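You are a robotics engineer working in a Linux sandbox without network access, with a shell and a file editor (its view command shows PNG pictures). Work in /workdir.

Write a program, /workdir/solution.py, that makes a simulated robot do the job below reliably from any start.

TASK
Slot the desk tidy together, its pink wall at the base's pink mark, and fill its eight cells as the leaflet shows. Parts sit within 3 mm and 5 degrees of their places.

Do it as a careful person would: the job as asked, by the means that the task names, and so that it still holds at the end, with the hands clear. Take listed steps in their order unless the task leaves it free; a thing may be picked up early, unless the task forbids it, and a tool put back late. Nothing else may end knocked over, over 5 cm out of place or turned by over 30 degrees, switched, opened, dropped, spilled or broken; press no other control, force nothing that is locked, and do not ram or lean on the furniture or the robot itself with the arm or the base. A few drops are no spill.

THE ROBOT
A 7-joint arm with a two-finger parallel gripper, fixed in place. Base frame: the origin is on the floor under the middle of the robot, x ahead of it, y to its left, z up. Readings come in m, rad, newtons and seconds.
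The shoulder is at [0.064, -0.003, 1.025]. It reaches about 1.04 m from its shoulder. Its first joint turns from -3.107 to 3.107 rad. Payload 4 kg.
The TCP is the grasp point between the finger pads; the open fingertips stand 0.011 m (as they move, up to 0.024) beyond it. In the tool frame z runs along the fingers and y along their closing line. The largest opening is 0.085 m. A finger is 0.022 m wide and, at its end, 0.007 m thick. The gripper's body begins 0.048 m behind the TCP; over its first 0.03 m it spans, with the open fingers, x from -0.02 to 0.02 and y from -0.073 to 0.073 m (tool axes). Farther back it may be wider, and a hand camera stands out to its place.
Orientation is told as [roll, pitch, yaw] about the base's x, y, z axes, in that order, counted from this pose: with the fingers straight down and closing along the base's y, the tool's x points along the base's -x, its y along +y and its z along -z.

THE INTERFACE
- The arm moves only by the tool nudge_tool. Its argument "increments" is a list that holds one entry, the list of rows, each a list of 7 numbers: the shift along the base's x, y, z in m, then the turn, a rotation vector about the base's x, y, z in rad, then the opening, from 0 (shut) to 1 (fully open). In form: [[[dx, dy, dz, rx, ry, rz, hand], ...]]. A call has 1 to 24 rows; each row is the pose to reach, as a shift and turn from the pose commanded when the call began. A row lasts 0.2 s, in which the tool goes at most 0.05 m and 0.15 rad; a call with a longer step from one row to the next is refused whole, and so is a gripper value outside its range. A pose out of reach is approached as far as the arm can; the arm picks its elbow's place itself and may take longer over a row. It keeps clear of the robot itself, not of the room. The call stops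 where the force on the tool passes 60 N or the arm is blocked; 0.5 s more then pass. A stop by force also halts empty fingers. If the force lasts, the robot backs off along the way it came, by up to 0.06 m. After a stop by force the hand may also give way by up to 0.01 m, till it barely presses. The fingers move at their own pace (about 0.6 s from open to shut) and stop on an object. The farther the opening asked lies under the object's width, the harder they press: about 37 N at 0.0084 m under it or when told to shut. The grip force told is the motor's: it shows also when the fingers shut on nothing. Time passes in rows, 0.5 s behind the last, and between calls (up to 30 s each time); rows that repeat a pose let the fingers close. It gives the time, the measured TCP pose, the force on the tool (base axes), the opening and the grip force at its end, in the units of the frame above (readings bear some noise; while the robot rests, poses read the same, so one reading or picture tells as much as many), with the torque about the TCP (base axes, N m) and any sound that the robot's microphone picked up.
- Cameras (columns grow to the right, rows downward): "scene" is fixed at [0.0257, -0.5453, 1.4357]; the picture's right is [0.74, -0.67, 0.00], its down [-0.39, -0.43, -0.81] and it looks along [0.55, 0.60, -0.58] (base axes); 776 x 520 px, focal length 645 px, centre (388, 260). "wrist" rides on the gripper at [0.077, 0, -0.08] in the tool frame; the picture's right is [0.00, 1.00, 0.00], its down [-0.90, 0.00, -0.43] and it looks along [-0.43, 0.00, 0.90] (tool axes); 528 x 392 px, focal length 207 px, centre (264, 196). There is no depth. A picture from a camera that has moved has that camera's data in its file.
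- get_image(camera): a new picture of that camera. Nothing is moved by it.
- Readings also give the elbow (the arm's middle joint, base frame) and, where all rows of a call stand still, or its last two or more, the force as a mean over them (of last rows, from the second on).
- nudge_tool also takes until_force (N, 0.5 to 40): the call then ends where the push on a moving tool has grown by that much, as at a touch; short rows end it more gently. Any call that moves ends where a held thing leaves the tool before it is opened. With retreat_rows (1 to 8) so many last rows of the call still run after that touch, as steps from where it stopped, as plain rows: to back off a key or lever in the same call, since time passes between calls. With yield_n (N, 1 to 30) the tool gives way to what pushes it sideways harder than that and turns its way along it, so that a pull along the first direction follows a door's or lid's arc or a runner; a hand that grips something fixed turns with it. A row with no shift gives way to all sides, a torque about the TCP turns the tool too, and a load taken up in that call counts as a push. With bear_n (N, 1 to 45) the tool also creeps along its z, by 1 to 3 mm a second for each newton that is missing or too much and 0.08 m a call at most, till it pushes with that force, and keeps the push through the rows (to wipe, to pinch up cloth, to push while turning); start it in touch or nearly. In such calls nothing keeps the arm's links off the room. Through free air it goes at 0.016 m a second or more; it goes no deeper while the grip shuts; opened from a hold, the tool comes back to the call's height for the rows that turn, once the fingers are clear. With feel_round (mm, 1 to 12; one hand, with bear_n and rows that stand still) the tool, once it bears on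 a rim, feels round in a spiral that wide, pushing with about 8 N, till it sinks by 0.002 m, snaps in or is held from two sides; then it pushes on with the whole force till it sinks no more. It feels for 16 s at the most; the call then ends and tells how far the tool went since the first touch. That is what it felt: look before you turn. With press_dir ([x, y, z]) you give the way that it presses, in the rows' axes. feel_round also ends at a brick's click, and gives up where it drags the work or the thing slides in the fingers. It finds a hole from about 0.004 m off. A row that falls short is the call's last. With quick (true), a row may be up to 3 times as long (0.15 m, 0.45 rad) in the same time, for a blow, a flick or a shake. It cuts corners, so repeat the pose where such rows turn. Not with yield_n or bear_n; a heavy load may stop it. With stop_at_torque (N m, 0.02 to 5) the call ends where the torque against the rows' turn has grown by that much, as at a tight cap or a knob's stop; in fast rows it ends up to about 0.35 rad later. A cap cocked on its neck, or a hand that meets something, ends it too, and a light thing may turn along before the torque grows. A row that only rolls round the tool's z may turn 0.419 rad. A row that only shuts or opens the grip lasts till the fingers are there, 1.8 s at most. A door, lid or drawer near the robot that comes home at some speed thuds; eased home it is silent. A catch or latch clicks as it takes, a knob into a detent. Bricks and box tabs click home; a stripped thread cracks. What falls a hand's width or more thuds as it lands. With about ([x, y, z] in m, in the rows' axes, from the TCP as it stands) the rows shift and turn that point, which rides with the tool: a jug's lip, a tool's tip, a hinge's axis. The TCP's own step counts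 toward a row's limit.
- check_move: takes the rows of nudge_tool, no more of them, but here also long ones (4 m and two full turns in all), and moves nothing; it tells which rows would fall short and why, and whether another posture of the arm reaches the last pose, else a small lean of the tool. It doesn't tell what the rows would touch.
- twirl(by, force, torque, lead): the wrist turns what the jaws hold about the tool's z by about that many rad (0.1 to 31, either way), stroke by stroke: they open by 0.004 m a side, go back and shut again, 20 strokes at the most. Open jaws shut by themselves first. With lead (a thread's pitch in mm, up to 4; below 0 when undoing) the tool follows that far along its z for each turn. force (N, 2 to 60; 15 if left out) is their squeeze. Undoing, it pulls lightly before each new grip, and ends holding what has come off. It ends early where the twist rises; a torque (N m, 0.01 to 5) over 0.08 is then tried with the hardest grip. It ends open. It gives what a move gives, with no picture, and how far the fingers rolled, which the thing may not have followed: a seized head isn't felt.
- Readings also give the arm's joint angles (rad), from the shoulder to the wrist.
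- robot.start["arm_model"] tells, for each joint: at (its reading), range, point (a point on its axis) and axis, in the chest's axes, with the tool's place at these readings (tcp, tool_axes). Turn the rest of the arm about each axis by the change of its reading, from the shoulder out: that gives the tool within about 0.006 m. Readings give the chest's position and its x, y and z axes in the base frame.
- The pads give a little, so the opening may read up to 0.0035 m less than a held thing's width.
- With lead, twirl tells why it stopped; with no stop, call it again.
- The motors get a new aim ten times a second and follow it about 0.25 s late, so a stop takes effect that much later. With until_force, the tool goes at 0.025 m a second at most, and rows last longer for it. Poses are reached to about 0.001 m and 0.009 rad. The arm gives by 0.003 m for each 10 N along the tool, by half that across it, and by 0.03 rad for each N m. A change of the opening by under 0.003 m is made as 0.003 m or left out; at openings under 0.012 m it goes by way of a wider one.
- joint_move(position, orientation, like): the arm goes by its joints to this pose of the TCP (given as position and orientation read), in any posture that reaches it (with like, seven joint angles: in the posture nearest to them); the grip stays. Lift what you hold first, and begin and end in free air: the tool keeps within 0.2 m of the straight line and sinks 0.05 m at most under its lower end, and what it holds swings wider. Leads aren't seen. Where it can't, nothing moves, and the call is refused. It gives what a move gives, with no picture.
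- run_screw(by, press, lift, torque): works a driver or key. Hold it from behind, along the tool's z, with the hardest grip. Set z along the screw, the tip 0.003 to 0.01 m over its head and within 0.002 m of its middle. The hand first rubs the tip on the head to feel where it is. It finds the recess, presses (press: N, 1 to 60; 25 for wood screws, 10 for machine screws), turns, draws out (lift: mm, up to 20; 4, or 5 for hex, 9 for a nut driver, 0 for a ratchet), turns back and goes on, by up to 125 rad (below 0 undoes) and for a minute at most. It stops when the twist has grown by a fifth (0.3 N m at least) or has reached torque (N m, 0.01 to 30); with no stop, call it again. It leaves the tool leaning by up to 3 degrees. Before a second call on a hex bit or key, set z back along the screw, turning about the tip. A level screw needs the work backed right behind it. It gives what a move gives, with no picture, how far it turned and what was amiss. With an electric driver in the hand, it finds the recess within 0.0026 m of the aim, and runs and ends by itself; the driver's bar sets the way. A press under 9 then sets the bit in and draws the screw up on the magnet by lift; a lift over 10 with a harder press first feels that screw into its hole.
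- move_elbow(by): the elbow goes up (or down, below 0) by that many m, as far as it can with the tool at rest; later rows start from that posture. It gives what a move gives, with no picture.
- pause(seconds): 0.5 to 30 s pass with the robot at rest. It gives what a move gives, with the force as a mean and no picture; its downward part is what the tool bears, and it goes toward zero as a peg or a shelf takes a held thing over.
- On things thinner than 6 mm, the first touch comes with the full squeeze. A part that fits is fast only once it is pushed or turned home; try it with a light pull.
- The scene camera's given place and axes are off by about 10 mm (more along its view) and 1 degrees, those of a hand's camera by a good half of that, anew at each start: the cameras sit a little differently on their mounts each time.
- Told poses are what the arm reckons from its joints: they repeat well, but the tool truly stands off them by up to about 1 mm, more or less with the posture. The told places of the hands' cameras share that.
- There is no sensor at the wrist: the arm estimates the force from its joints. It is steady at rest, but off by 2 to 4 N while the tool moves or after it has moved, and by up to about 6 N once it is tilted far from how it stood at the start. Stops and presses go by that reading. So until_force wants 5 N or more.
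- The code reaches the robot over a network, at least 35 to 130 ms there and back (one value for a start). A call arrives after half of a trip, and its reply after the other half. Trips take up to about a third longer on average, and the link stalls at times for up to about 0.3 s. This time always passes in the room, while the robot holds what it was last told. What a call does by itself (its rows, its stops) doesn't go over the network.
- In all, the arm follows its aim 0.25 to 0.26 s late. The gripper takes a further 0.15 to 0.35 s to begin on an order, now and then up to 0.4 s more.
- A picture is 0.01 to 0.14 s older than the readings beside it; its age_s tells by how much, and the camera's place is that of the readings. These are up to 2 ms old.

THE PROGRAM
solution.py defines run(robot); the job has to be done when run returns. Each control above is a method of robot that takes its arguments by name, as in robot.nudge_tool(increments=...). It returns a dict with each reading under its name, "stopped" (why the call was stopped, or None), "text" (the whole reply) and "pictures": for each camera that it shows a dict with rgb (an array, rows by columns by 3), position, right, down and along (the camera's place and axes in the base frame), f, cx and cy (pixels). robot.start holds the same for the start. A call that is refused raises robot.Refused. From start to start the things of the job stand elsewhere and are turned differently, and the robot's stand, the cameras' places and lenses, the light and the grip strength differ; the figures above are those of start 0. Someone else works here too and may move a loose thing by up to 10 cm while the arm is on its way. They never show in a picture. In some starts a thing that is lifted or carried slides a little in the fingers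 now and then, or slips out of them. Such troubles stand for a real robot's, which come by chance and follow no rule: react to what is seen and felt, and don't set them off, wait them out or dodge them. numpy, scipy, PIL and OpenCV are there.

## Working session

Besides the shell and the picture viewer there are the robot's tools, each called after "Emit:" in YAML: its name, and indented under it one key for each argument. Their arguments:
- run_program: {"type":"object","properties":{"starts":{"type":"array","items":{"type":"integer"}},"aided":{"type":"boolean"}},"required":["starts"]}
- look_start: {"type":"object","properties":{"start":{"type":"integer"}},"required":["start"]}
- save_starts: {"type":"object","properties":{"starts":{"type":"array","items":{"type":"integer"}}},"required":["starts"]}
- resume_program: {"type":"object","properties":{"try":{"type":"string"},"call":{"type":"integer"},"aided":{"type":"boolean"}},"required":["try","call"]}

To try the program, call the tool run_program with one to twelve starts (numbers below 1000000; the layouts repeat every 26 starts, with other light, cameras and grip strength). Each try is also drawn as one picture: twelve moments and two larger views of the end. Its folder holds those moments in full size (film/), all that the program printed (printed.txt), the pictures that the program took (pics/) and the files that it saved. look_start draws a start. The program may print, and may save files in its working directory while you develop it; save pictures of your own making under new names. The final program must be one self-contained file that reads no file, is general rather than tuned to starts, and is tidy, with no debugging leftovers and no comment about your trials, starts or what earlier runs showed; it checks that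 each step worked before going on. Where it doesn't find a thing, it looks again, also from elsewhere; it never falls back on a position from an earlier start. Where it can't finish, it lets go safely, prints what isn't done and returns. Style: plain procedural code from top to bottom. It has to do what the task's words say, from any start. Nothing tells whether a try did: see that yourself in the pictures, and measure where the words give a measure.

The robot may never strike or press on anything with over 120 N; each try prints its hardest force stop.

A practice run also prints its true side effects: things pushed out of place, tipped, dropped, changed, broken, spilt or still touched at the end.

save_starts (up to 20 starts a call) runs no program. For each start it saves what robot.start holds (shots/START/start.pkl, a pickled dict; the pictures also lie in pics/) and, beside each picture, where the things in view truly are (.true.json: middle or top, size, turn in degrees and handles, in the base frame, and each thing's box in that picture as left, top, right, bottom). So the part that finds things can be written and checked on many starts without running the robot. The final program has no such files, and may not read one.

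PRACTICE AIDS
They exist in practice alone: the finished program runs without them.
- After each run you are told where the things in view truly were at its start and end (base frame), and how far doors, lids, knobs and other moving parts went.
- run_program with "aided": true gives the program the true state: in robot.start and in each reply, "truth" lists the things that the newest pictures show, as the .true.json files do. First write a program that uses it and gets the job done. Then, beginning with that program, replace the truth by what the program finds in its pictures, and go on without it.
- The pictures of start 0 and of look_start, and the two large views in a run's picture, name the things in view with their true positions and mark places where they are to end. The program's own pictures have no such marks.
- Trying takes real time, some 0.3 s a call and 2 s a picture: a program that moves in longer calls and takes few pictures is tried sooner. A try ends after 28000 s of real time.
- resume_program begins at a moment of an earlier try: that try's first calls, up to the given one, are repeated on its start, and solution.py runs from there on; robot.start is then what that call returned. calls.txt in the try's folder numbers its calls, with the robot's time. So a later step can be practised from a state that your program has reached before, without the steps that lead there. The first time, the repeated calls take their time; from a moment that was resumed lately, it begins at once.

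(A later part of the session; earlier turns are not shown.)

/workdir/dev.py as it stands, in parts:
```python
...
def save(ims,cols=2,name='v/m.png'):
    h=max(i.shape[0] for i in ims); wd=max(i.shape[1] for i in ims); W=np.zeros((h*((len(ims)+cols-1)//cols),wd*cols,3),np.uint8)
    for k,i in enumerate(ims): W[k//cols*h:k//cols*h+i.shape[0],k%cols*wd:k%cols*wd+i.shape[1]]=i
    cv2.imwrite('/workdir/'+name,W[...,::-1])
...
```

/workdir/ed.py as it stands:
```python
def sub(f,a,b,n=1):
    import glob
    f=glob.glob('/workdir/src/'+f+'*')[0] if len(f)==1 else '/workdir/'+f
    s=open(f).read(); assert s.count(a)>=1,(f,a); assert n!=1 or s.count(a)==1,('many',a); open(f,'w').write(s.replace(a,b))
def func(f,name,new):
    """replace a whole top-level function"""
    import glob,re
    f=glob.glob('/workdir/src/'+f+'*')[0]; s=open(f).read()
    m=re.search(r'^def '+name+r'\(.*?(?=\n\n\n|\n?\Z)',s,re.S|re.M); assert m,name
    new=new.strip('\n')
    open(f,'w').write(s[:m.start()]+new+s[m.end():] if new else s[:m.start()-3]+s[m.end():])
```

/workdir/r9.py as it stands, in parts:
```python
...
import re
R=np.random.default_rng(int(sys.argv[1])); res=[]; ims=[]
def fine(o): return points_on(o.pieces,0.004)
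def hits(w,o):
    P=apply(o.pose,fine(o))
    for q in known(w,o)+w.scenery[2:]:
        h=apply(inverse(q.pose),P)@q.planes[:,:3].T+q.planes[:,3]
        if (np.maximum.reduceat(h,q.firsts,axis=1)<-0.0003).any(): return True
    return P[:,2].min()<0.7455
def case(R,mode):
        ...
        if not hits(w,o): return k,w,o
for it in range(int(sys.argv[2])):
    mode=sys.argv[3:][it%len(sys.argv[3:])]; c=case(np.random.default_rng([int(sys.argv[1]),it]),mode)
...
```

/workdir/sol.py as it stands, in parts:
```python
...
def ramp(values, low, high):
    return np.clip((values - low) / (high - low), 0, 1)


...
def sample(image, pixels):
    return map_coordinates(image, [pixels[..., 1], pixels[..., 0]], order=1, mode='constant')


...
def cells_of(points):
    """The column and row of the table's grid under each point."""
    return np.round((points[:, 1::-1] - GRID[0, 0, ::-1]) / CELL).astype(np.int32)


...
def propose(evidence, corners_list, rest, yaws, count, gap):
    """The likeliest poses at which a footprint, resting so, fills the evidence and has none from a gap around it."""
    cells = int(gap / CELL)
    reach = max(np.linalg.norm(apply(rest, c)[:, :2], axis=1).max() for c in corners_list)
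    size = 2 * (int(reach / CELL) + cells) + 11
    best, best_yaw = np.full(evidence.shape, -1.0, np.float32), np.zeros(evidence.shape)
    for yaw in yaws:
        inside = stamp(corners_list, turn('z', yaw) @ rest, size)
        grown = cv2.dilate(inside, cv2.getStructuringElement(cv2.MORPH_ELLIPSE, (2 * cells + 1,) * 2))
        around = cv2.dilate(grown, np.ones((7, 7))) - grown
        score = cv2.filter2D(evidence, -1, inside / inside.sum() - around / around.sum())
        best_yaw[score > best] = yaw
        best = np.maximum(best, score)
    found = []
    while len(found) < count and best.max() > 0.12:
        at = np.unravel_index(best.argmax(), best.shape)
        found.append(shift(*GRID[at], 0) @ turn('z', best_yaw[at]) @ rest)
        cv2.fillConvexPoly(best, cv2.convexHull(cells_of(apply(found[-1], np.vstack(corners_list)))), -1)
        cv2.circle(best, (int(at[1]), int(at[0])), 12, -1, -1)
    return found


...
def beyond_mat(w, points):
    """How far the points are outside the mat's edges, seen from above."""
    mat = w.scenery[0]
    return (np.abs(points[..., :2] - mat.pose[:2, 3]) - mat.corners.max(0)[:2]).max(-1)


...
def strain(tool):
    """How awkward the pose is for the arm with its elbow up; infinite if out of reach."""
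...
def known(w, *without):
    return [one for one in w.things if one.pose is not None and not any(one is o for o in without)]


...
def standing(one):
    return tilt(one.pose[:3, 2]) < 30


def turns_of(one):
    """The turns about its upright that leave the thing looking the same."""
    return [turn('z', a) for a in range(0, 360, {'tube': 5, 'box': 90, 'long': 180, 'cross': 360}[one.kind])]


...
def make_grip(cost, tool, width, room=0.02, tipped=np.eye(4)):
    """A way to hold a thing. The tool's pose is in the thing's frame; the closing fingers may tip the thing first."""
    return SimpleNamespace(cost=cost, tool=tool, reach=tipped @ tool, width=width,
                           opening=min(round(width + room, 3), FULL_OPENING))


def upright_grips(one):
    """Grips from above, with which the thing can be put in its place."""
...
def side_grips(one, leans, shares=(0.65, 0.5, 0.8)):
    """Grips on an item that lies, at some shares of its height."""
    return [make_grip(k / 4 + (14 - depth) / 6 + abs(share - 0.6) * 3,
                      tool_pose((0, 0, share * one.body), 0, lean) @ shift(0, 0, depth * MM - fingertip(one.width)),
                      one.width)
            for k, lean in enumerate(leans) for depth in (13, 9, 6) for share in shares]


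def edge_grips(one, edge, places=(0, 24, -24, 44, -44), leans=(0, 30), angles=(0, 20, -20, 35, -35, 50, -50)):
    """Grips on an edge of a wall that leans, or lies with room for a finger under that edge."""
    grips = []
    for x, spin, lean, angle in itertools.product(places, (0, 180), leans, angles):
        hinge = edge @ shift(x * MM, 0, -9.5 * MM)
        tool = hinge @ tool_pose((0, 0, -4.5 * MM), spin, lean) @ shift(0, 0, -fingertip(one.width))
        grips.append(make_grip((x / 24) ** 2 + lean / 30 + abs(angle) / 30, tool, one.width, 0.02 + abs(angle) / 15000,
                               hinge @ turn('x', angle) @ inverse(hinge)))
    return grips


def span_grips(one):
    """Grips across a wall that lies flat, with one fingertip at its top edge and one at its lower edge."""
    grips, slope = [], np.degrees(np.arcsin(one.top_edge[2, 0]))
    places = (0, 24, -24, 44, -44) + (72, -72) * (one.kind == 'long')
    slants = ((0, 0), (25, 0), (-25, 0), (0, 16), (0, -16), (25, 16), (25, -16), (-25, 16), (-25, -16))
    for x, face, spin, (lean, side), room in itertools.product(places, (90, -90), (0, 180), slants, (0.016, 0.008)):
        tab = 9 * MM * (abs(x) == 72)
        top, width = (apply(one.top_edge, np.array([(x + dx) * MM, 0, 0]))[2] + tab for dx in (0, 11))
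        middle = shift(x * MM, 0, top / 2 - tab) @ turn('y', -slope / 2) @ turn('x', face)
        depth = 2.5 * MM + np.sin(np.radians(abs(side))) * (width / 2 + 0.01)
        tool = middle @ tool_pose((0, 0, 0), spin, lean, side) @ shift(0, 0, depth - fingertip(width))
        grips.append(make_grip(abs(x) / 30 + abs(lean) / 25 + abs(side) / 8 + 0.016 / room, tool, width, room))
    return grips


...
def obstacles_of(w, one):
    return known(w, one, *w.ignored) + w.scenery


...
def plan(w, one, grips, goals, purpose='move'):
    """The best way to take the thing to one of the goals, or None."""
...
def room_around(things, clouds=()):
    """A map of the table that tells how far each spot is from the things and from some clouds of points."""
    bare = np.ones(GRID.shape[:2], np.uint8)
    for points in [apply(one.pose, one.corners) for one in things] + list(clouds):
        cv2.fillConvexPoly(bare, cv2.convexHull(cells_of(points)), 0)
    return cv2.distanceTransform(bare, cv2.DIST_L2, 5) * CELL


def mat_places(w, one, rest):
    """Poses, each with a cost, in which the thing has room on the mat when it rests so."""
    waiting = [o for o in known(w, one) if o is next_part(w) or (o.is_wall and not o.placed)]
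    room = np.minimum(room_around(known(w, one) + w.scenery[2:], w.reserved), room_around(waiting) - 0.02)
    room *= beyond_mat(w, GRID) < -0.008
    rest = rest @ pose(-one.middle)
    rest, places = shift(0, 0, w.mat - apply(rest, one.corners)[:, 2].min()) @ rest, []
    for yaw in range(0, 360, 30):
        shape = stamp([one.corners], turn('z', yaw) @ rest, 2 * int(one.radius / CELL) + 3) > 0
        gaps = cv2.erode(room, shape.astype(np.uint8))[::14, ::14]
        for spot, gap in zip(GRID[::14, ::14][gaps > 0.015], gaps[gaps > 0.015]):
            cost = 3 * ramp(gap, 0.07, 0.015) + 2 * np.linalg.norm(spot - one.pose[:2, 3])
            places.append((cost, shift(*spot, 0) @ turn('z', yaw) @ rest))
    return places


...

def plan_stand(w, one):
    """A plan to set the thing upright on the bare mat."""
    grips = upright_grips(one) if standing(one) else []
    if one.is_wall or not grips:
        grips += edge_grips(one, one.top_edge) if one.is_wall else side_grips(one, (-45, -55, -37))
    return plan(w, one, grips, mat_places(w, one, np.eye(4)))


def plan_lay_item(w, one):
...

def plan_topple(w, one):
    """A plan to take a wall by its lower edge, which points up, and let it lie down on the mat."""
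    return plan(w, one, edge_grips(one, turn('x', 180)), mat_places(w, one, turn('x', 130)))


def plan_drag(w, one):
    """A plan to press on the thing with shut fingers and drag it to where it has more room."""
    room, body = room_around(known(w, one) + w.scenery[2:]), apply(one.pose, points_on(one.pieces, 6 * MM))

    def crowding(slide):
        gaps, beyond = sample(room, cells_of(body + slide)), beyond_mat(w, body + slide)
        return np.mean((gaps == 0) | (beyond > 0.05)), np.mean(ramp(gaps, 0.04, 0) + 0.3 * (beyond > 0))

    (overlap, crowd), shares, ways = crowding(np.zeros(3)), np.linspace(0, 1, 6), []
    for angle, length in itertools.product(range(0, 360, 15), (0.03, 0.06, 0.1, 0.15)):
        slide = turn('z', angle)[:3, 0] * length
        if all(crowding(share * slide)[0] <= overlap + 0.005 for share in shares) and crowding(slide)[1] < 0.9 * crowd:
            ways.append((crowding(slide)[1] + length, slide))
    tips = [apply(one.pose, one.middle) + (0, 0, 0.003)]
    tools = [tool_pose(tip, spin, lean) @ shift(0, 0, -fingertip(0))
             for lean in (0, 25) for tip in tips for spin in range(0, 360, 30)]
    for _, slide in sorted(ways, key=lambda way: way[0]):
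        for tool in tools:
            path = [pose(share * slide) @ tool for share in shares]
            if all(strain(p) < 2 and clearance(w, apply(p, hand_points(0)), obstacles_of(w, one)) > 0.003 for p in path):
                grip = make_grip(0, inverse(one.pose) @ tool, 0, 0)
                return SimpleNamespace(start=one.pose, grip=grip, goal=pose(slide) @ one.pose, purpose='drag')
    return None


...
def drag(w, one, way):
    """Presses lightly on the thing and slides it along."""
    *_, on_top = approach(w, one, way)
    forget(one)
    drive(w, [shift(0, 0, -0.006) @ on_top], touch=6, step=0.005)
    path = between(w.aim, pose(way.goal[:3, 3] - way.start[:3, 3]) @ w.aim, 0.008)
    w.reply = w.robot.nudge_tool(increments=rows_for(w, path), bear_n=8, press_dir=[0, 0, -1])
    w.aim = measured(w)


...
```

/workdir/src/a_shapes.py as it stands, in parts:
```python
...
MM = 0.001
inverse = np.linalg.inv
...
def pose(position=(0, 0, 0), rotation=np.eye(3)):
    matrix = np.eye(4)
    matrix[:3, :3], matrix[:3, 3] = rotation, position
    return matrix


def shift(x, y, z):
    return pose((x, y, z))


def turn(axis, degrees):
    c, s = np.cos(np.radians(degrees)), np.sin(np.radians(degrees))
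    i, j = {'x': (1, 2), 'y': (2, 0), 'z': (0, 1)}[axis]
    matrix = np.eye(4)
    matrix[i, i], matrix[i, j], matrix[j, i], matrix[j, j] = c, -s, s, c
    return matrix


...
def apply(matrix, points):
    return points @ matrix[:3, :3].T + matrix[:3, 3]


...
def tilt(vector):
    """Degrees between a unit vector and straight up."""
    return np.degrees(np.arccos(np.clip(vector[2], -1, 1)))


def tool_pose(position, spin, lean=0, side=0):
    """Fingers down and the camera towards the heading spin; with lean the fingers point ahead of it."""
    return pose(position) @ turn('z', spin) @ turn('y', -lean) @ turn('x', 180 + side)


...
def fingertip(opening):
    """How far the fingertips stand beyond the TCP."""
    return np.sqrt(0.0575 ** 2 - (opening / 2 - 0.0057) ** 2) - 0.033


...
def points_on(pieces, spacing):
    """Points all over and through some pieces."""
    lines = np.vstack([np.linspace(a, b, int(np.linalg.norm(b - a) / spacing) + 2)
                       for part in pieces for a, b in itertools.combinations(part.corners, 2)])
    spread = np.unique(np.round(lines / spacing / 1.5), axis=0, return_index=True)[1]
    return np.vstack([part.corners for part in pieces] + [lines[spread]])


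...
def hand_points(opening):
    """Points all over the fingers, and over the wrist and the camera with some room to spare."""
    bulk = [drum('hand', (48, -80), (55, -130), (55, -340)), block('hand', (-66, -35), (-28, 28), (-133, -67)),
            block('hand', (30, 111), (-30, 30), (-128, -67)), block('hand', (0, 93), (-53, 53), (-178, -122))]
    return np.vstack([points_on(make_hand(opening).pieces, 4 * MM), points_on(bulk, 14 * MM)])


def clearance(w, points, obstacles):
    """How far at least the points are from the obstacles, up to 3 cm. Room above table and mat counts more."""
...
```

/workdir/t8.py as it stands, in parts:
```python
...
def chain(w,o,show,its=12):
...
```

```bash
cd /workdir; sed -i 's/^for it in range(int(sys.argv\[2\])):/for it in range(int(sys.argv[2])) if __name__=="__main__" else []:/; s/^R=np.random.default_rng(int(sys.argv\[1\])); res=\[\]; ims=\[\]//' r9.py; cat > s3.py <<'E'
from r9 import *
def top(w,o,extra=[]):
    im=np.full((500,800,3),255,np.uint8); b=w.base.pose[:2,3]
    def px(P): return np.column_stack([400-(P[:,1]-b[1])*850,200-(P[:,0]-b[0])*850]).astype(np.int32)
    C=dict(wood=(200,160,110),white=(200,200,200),pink=(255,100,180),yellow=(230,210,0),teal=(0,160,160),green=(0,170,0),orange=(255,120,0),purple=(130,0,200),blue=(0,0,255),red=(255,0,0),black=(0,0,0))
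    cv2.polylines(im,[cv2.convexHull(px(apply(w.scenery[0].pose,w.scenery[0].corners)))],True,(0,0,0))
    for q in w.scenery[2:]+known(w):
        cv2.fillConvexPoly(im,cv2.convexHull(px(apply(q.pose,q.corners))),C[q.colour])
    cv2.polylines(im,[cv2.convexHull(px(apply(o.pose,o.corners)))],True,(255,0,0),2)
    cv2.circle(im,tuple(px(apply(o.pose@o.top_edge,np.zeros((1,3))))[0].tolist()),4,(255,0,0),-1)
    return im[:420]
if __name__=='__main__':
  ims=[]
  for a in sys.argv[1:]:
    seed,it,mode=a.split(','); k,w,o=case(np.random.default_rng([int(seed),int(it)]),mode); p0=o.pose
    line=chain(w,o,False,5); print(a,k,o.name,' '.join(line)); im=top(w,o); p1=o.pose; o.pose=p0; im=(im//2+top(w,o)//2); ims.append(im)
  save(ims,2)
E
python s3.py 1,11,gap 2,14,gap 1,15,mat 2,12,mat 2,0,mat 2,3,mat 1,13,rack
```

```text
1,11,gap 23 pink wall FAIL pink wall
2,14,gap 22 pink wall FAIL pink wall
1,15,mat 6 cross wall 5 X>d>[-0,34,L90 o0 s60/60 c7/14.9][0.12, -0.11] FAIL cross wall 5
2,12,mat 14 cross wall 4 X>d>[0,33,L90 o0 s90/90 c8/9.1][-0.02, -0.13] FAIL cross wall 4
2,0,mat 21 teal wall FAIL teal wall
2,3,mat 24 teal wall teal w>d>[2,47,L114 o0 s0/0 c3/3.4][0.09, 0.08] FAIL teal wall
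1,13,rack 6 cross wall 5 X>l>[-44,46,L90 o60 s9/97 c4/22.1][0.07, -0.39] X>s>[-3,5,L14 o29 s-76/-30 c9/27.8][-0.08, -0.36] X>s>[-3,5,L14 o26 s-30/-30 c27/27.0][-0.08, -0.36] X>s>[-3,5,L14 o26 s-30/-30 c27/27.0][-0.08, -0.36] X>s>[-3,5,L14 o26 s-30/-30 c27/27.0][-0.08, -0.36] LOOP
```

View /workdir/v/m.png

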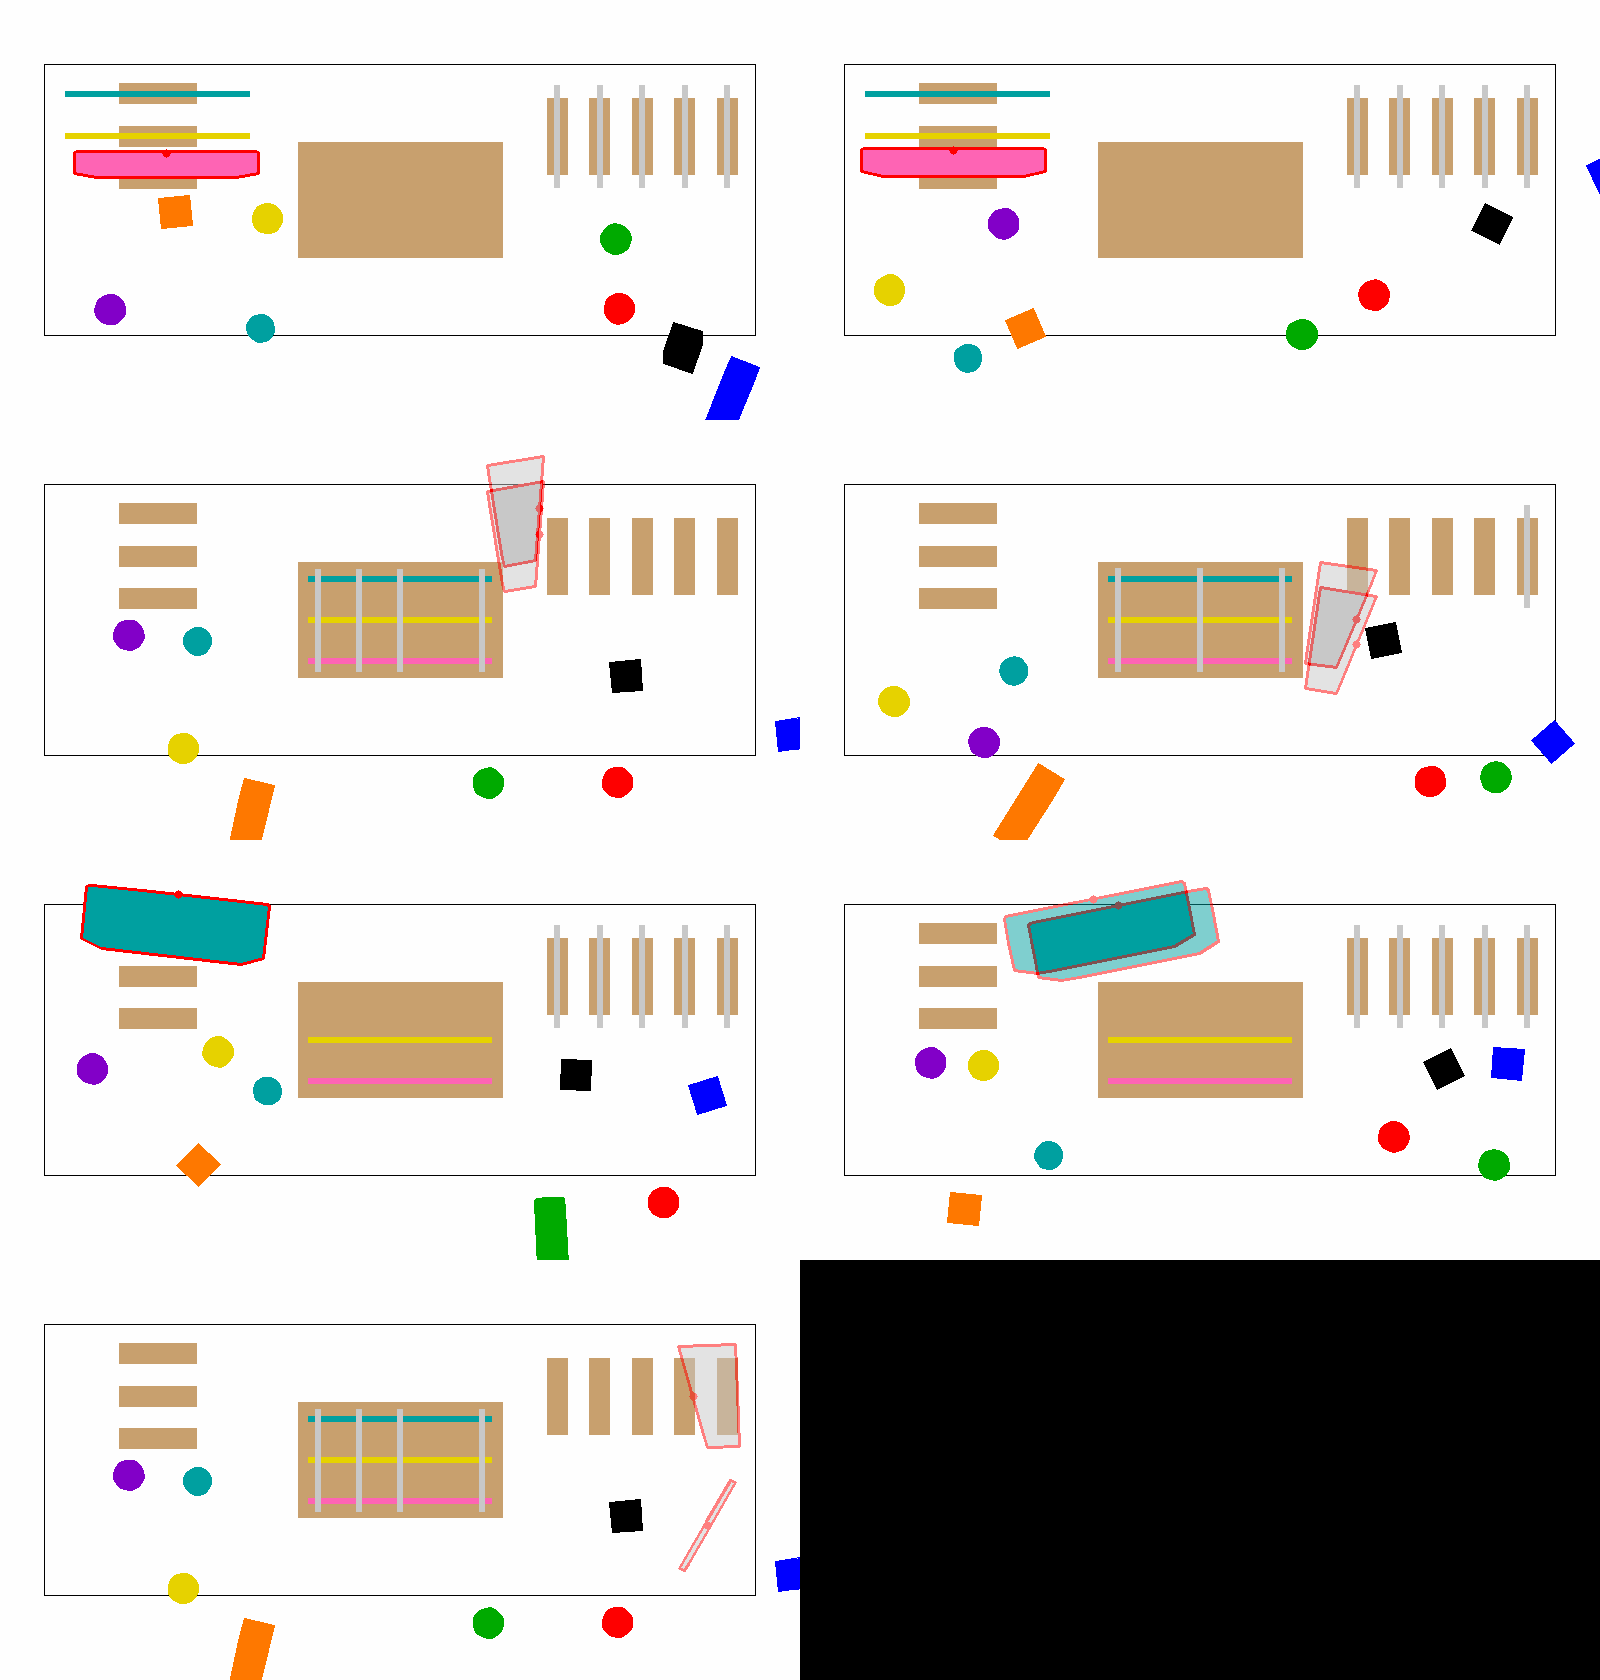

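```bash
cd /workdir; cat > s4.py <<'E'
from r9 import *
k,w,o=case(np.random.default_rng([2,0]),'mat'); print(apply(o.pose,o.middle),[r.pose[:3,3] for r in w.scenery[2:5]],hits(w,o)); P=apply(o.pose,fine(o)); q=w.scenery[4]; L=apply(inverse(q.pose),P); print(len(P),(np.abs(L[:,0])<0.045).sum(),((np.abs(L[:,0])<0.045)&(np.abs(L[:,1])<0.0115)).sum(), q.planes, np.unique(L[:,2].round(4))[:20])
E
python s4.py
```

```text
[0.77 0.32 0.75] [array([0.66, 0.34, 0.75]), array([0.71, 0.34, 0.75]), array([0.76, 0.34, 0.75])] False
425 158 30 [[-1.   -0.   -0.   -0.04]
 [ 0.   -1.    0.   -0.01]
 [-0.   -0.   -1.   -0.  ]
 [-0.   -0.    1.   -0.02]
 [ 0.    1.   -0.   -0.01]
 [ 1.   -0.   -0.   -0.04]] [0.   0.01]
```

```bash
cd /workdir; cat > p4.py <<'E'
from ed import *
sub('r9.py',"def fine(o): return points_on(o.pieces,0.004)","def fine(o): P=points_on(o.pieces,0.002)*(1,0,1); return np.vstack([P+(0,0.0025,0),P-(0,0.0025,0)])")
func('c','edge_grips','''def edge_grips(one, edge, places, leans=(0, 30), angles=(0, 20, -20, 35, -35, 50, -50)):
    """Grips on an edge of a wall that leans, or lies with room for a finger under that edge."""
    grips = []
    for x, spin, lean, angle in itertools.product(places, (0, 180), leans, angles):
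        hinge = edge @ shift(x * MM, 0, -9.5 * MM)
        tool = hinge @ tool_pose((0, 0, -4.5 * MM), spin, lean) @ shift(0, 0, -fingertip(one.width))
        grips.append(make_grip((x / 24) ** 2 + lean / 30 + abs(angle) / 30, tool, one.width, 0.02 + abs(angle) / 15000,
                               hinge @ turn('x', angle) @ inverse(hinge)))
    return grips


def places_along(one):
    """Where along a wall it may be gripped, in mm from its middle."""
    return (0, 24, -24, 44, -44) + (72, -72) * (one.kind == 'long')
''')
sub('c',"""    places = (0, 24, -24, 44, -44) + (72, -72) * (one.kind == 'long')
    slants""","    slants")
sub('c',"for x, face, spin, (lean, side), room in itertools.product(places, (90, -90), (0, 180), slants, (0.016, 0.008)):",
 "for x, face, spin, (lean, side), room in itertools.product(places_along(one), (90, -90), (0, 180), slants,\n                                                               (0.016, 0.008)):")
sub('c',"def mat_places(w, one, rest):","def mat_places(w, one, rest, yaws=range(0, 360, 30)):")
sub('c',"""    for yaw in range(0, 360, 30):
        shape""","""    for yaw in yaws:
        shape""")
func('c','plan_stand','''def plan_stand(w, one):
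    """A plan to set the thing upright on the bare mat, a wall about the way round that it goes in."""
    if one.is_wall:
        grips = (upright_grips(one) if standing(one) else []) + edge_grips(one, one.top_edge, places_along(one))
        return plan(w, one, grips, mat_places(w, one, np.eye(4), range(-90, 91 if one.kind == 'cross' else 270, 30)))
    grips = upright_grips(one) if standing(one) else side_grips(one, (-45, -55, -37))
    return plan(w, one, grips, mat_places(w, one, np.eye(4)))
''')
func('c','plan_topple','''def plan_topple(w, one):
    """A plan to take a wall by its lower edge, which points up, and let it lie down on the mat."""
    grips = edge_grips(one, turn('x', 180), places_along(one)[:5])
    grips += edge_grips(one, shift(0, 0, -9 * MM) @ turn('x', 180), places_along(one)[5:])
    return plan(w, one, grips, mat_places(w, one, turn('x', 130)))
''')
func('c','plan_drag','''def plan_drag(w, one):
    """A plan to press on the thing with shut fingers and drag it to where it has more room, nearer to the robot."""
    obstacles, body = obstacles_of(w, one), apply(one.pose, points_on(one.pieces, 6 * MM))
    room = room_around([o for o in obstacles if o.kind not in ('mat', 'slope')])

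    def crowding(slide):
        gaps, beyond = sample(room, cells_of(body + slide)), beyond_mat(w, body + slide)
        return np.mean((gaps == 0) | (beyond > 0.05)), np.mean(ramp(gaps, 0.05, 0) + 0.5 * (beyond > 0)) + slide[0]

    (overlap, crowd), shares = crowding(np.zeros(3)), np.linspace(0, 1, 8)
    slides = [turn('z', angle)[:3, 0] * length for angle in range(0, 360, 10) for length in (0.03, 0.06, 0.1, 0.15)]
    slides = [slide for slide in slides if crowding(slide)[1] < crowd - 0.03
              and all(crowding(share * slide)[0] <= overlap + 0.005 for share in shares)]
    tools = [tool_pose(apply(one.pose, one.middle) + (0, 0, 0.006), spin, lean) @ shift(0, 0, -fingertip(0))
             for lean in (0, 25) for spin in range(0, 360, 30)]
    for slide, tool in itertools.product(sorted(slides, key=lambda slide: crowding(slide)[1]), tools):
        path = (pose(share * slide) @ tool for share in shares)
        if all(strain(p) < 2 and clearance(w, apply(p, hand_points(0)), obstacles) > 0.003 for p in path):
            return SimpleNamespace(start=one.pose, grip=make_grip(0, inverse(one.pose) @ tool, 0, 0),
                                   goal=pose(slide) @ one.pose, purpose='drag')
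    return None
''')
sub('f',"shift(0, 0, -0.006) @ on_top","shift(0, 0, -0.008) @ on_top")
E
python p4.py; (timeout 560 python r9.py 1 36 mat rack gap > o1.txt 2>&1 &) ; sleep 3; timeout 560 python r9.py 2 36 mat rack gap > o2.txt 2>&1; sleep 10; cat o1.txt o2.txt | wc -l; grep -E "FAIL|LOOP|Err" o1.txt o2.txt; cat o1.txt o2.txt | awk '{n=gsub(/>[a-z]>/,""); h[n]++} END{for(k in h) print k,h[k]}' | sort -n
```

```text
63
o1.txt:9 mat 6 [0.54 0.16] cross wall 3 90 [ 0.1  -0.13] 2s FAIL
o1.txt:21 mat 15 [0.58 0.16] cross wall 4 90 [ 0.1  -0.15] 2s FAIL
o1.txt:24 mat 0 [0.64 0.16] teal wall 90 [0.11 0.08] 3s FAIL
o1.txt:27 mat 22 [0.54 0.06] cross wall 5 90 [ 0.14 -0.31] 9s X>d> X>d> X>d> FAIL
o2.txt:0 mat 21 [0.64 0.06] teal wall 90 [0.13 0.03] 3s FAIL
o2.txt:3 mat 24 [0.64 0.16] teal wall 90 [0.13 0.12] 4s teal w>d> FAIL
o2.txt:9 mat 24 [0.64 0.16] cross wall 2 90 [ 0.1  -0.13] 1s FAIL
o2.txt:11 gap 13 [0.58 0.11] yellow wall 137 [0.04 0.28] 2s FAIL
o2.txt:14 gap 22 [0.54 0.06] pink wall 145 [0.04 0.29] 4s FAIL
o2.txt:20 gap 7 [0.64 0.11] teal wall 38 [0.16 0.28] 4s teal w>d> FAIL
o2.txt:29 gap 2 [0.58 0.11] yellow wall 138 [0.09 0.28] 2s FAIL
o2.txt:33 mat 0 [0.64 0.16] teal wall 90 [0.13 0.11] 4s teal w>d> FAIL
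o2.txt:35 gap 20 [0.54 0.01] teal wall 150 [0.17 0.28] 6s teal w>d> FAIL
0 8
1 15
2 17
3 15
4 7
5 1
```

```bash
cd /workdir; cat > s5.py <<'E'
from s3 import *
from collections import Counter
def why(w,o,grips):
    obs=[q for q in obstacles_of(w,o) if q.is_wall or q.placed or q.kind in('mat','slope','rack')]; C=Counter(); ok=[]
    for g in grips:
        for t in turns_of(o):
            p=o.pose@t@g.reach
            if abs(p[2,1])>=0.8 or p[2,2]>=-0.45: continue
            H=apply(p,hand_points(g.opening)); b=[q.kind for q in obs if clearance(w,H,[q])<0.0027]
            if not b and strain(p)<np.inf: ok.append(g)
            C[('S' if strain(p)==np.inf else '')+'+'.join(sorted(set(b)))]+=1
    return ok,dict(sorted(C.items(),key=lambda c:len(c[0]))[:7])
ims=[]
for a in sys.argv[1:]:
    seed,it,mode=a.split(','); k,w,o=case(np.random.default_rng([int(seed),int(it)]),mode)
    G=span_grips(o) if mode=='mat' else edge_grips(o,o.top_edge,places_along(o)) if tilt(o.pose[:3,2])<90 else edge_grips(o,turn('x',180),places_along(o)[:5])+edge_grips(o,shift(0,0,-0.009)@turn('x',180),places_along(o)[5:])
    ok,C=why(w,o,G); print(a,o.name,len(ok),C); ims.append(cv2.resize(top(w,o),None,fx=.6,fy=.6,interpolation=cv2.INTER_AREA))
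save(ims,3)
E
python s5.py 1,9,mat 1,21,mat 2,9,mat 1,24,mat 2,0,mat 2,3,mat 2,11,gap 2,14,gap 2,29,gap 2,20,gap 2,35,gap 1,27,mat
```

```text
1,9,mat cross wall 3 0 {'S': 2, 'rack': 2, 'Srack': 2, 'slope': 4, 'Sslope': 2, 'Smat+slope': 12, 'Slong+mat+rack': 8}
1,21,mat cross wall 4 0 {'S': 2, 'rack': 2, 'Smat': 4, 'Srack': 4, 'slope': 2, 'Smat+rack': 2, 'rack+slope': 2}
2,9,mat cross wall 2 0 {'S': 1, 'mat': 1, 'rack': 2, 'Smat': 1, 'Srack': 3, 'slope': 3, 'Sslope': 2}
1,24,mat teal wall 0 {'S': 8, 'mat': 4, 'Smat': 8, 'Sbase': 4, 'mat+slope': 4, 'base+slope': 24, 'Sbase+slope': 20}
2,0,mat teal wall 0 {'slope': 28, 'Sslope': 16, 'mat+slope': 44, 'Smat+slope': 44, 'base+slope': 12, 'base+mat+slope': 8, 'Sbase+mat+slope': 12}
2,3,mat teal wall 0 {'Sslope': 56, 'Smat+slope': 112, 'base+cross+long+mat+rack+slope': 152, 'Sbase+cross+long+mat+rack+slope': 184}
2,11,gap yellow wall 78 {'': 78, 'S': 50, 'rack': 38, 'Srack': 58}
2,14,gap pink wall 26 {'': 26, 'S': 14, 'rack': 46, 'long': 14, 'Srack': 34, 'Slong': 10, 'long+rack': 64}
2,29,gap yellow wall 46 {'': 46, 'S': 22, 'rack': 42, 'long': 20, 'Srack': 38, 'Slong': 40, 'long+rack': 8}
2,20,gap teal wall 0 {'slope': 6, 'Sslope': 218}
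2,35,gap teal wall 0 {'slope': 100, 'Sslope': 180}
1,27,mat cross wall 5 0 {'rack+slope': 20, 'mat+rack+slope': 20, 'Smat+rack+slope': 20, 'base+cross+long+mat+rack+slope': 68, 'Sbase+cross+long+mat+rack+slope': 52}
```

View /workdir/v/m.png

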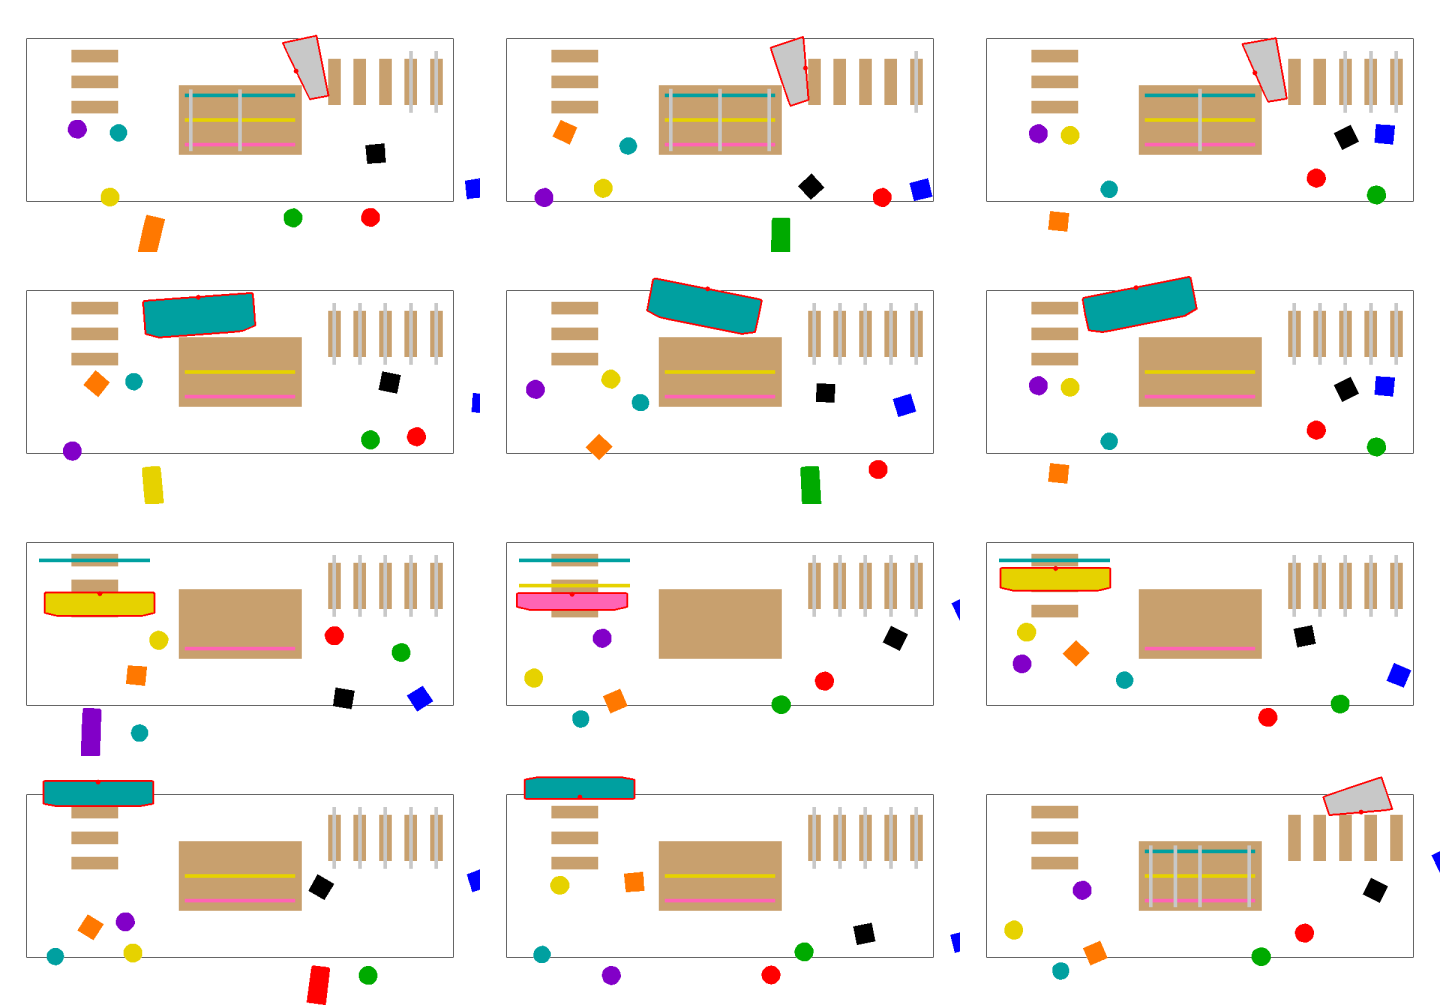

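```bash
cd /workdir && ls && cp -r src src_v4 && wc -l src/* && cat build.py && cat ed.py
```

```text
build.py
cal.pkl
cal0.py
cal1.py
cal2.py
col.py
dev.py
e1.py
e2.py
e3.py
e4.py
e5.py
e6.py
ed.py
exp_lib.py
held.pkl
leaf.py
mont.py
o1.txt
o2.txt
p1.py
p2.py
p3.py
p4.py
pics
q1.py
q10.py
q11.py
q12.py
q2.py
q3.py
q4.py
q5.py
q6.py
q7.py
q8.py
q9.py
r1.py
r10.py
r2.py
r3.py
r4.py
r5.py
r6.py
r7.py
r8.py
r9.py
rect.py
runs
s1.py
s2.py
s3.py
s4.py
s5.py
shots
snap.py
snaps.pkl
sol.py
solution.py
src
src_v1
src_v2
src_v3
st.py
start0
t1.py
t2.py
t3.py
t4.py
t5.py
t6.py
t7.py
t8.py
tail.py
v
x_drop.py
x_drop2.py
x_slip.py
x_stop.py
x_tol.py
x_walls.py
  252 src/a_shapes.py
  505 src/b_vision.py
  361 src/c_plan.py
  113 src/d_motion.py
  236 src/e_find.py
  319 src/f_steps.py
 1786 total
import glob,sys,base64,os
src=''.join(open(f).read() for f in sorted(glob.glob('/workdir/src/*.py')))
open('/workdir/sol.py','w').write(src)
a=sys.argv[1:]
if a[:1]==['final']: open('/workdir/solution.py','w').write(src); sys.exit()
extra=''; res=None
for x in a:
    if x.endswith('.pkl'): res=(int(os.path.basename(x)[1:-4]),base64.b64encode(open(x,'rb').read()).decode())
    elif x.endswith('.py'): extra=open(x).read()
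open('/workdir/solution.py','w').write(src+f'\n_EXTRA={extra!r}\n_RESUME={res!r}\n'+open('/workdir/tail.py').read())
def sub(f,a,b,n=1):
    import glob
    f=glob.glob('/workdir/src/'+f+'*')[0] if len(f)==1 else '/workdir/'+f
    s=open(f).read(); assert s.count(a)>=1,(f,a); assert n!=1 or s.count(a)==1,('many',a); open(f,'w').write(s.replace(a,b))
def func(f,name,new):
    """replace a whole top-level function"""
    import glob,re
    f=glob.glob('/workdir/src/'+f+'*')[0]; s=open(f).read()
    m=re.search(r'^def '+name+r'\(.*?(?=\n\n\n|\n?\Z)',s,re.S|re.M); assert m,name
    new=new.strip('\n')
    open(f,'w').write(s[:m.start()]+new+s[m.end():] if new else s[:m.start()-3]+s[m.end():])
```

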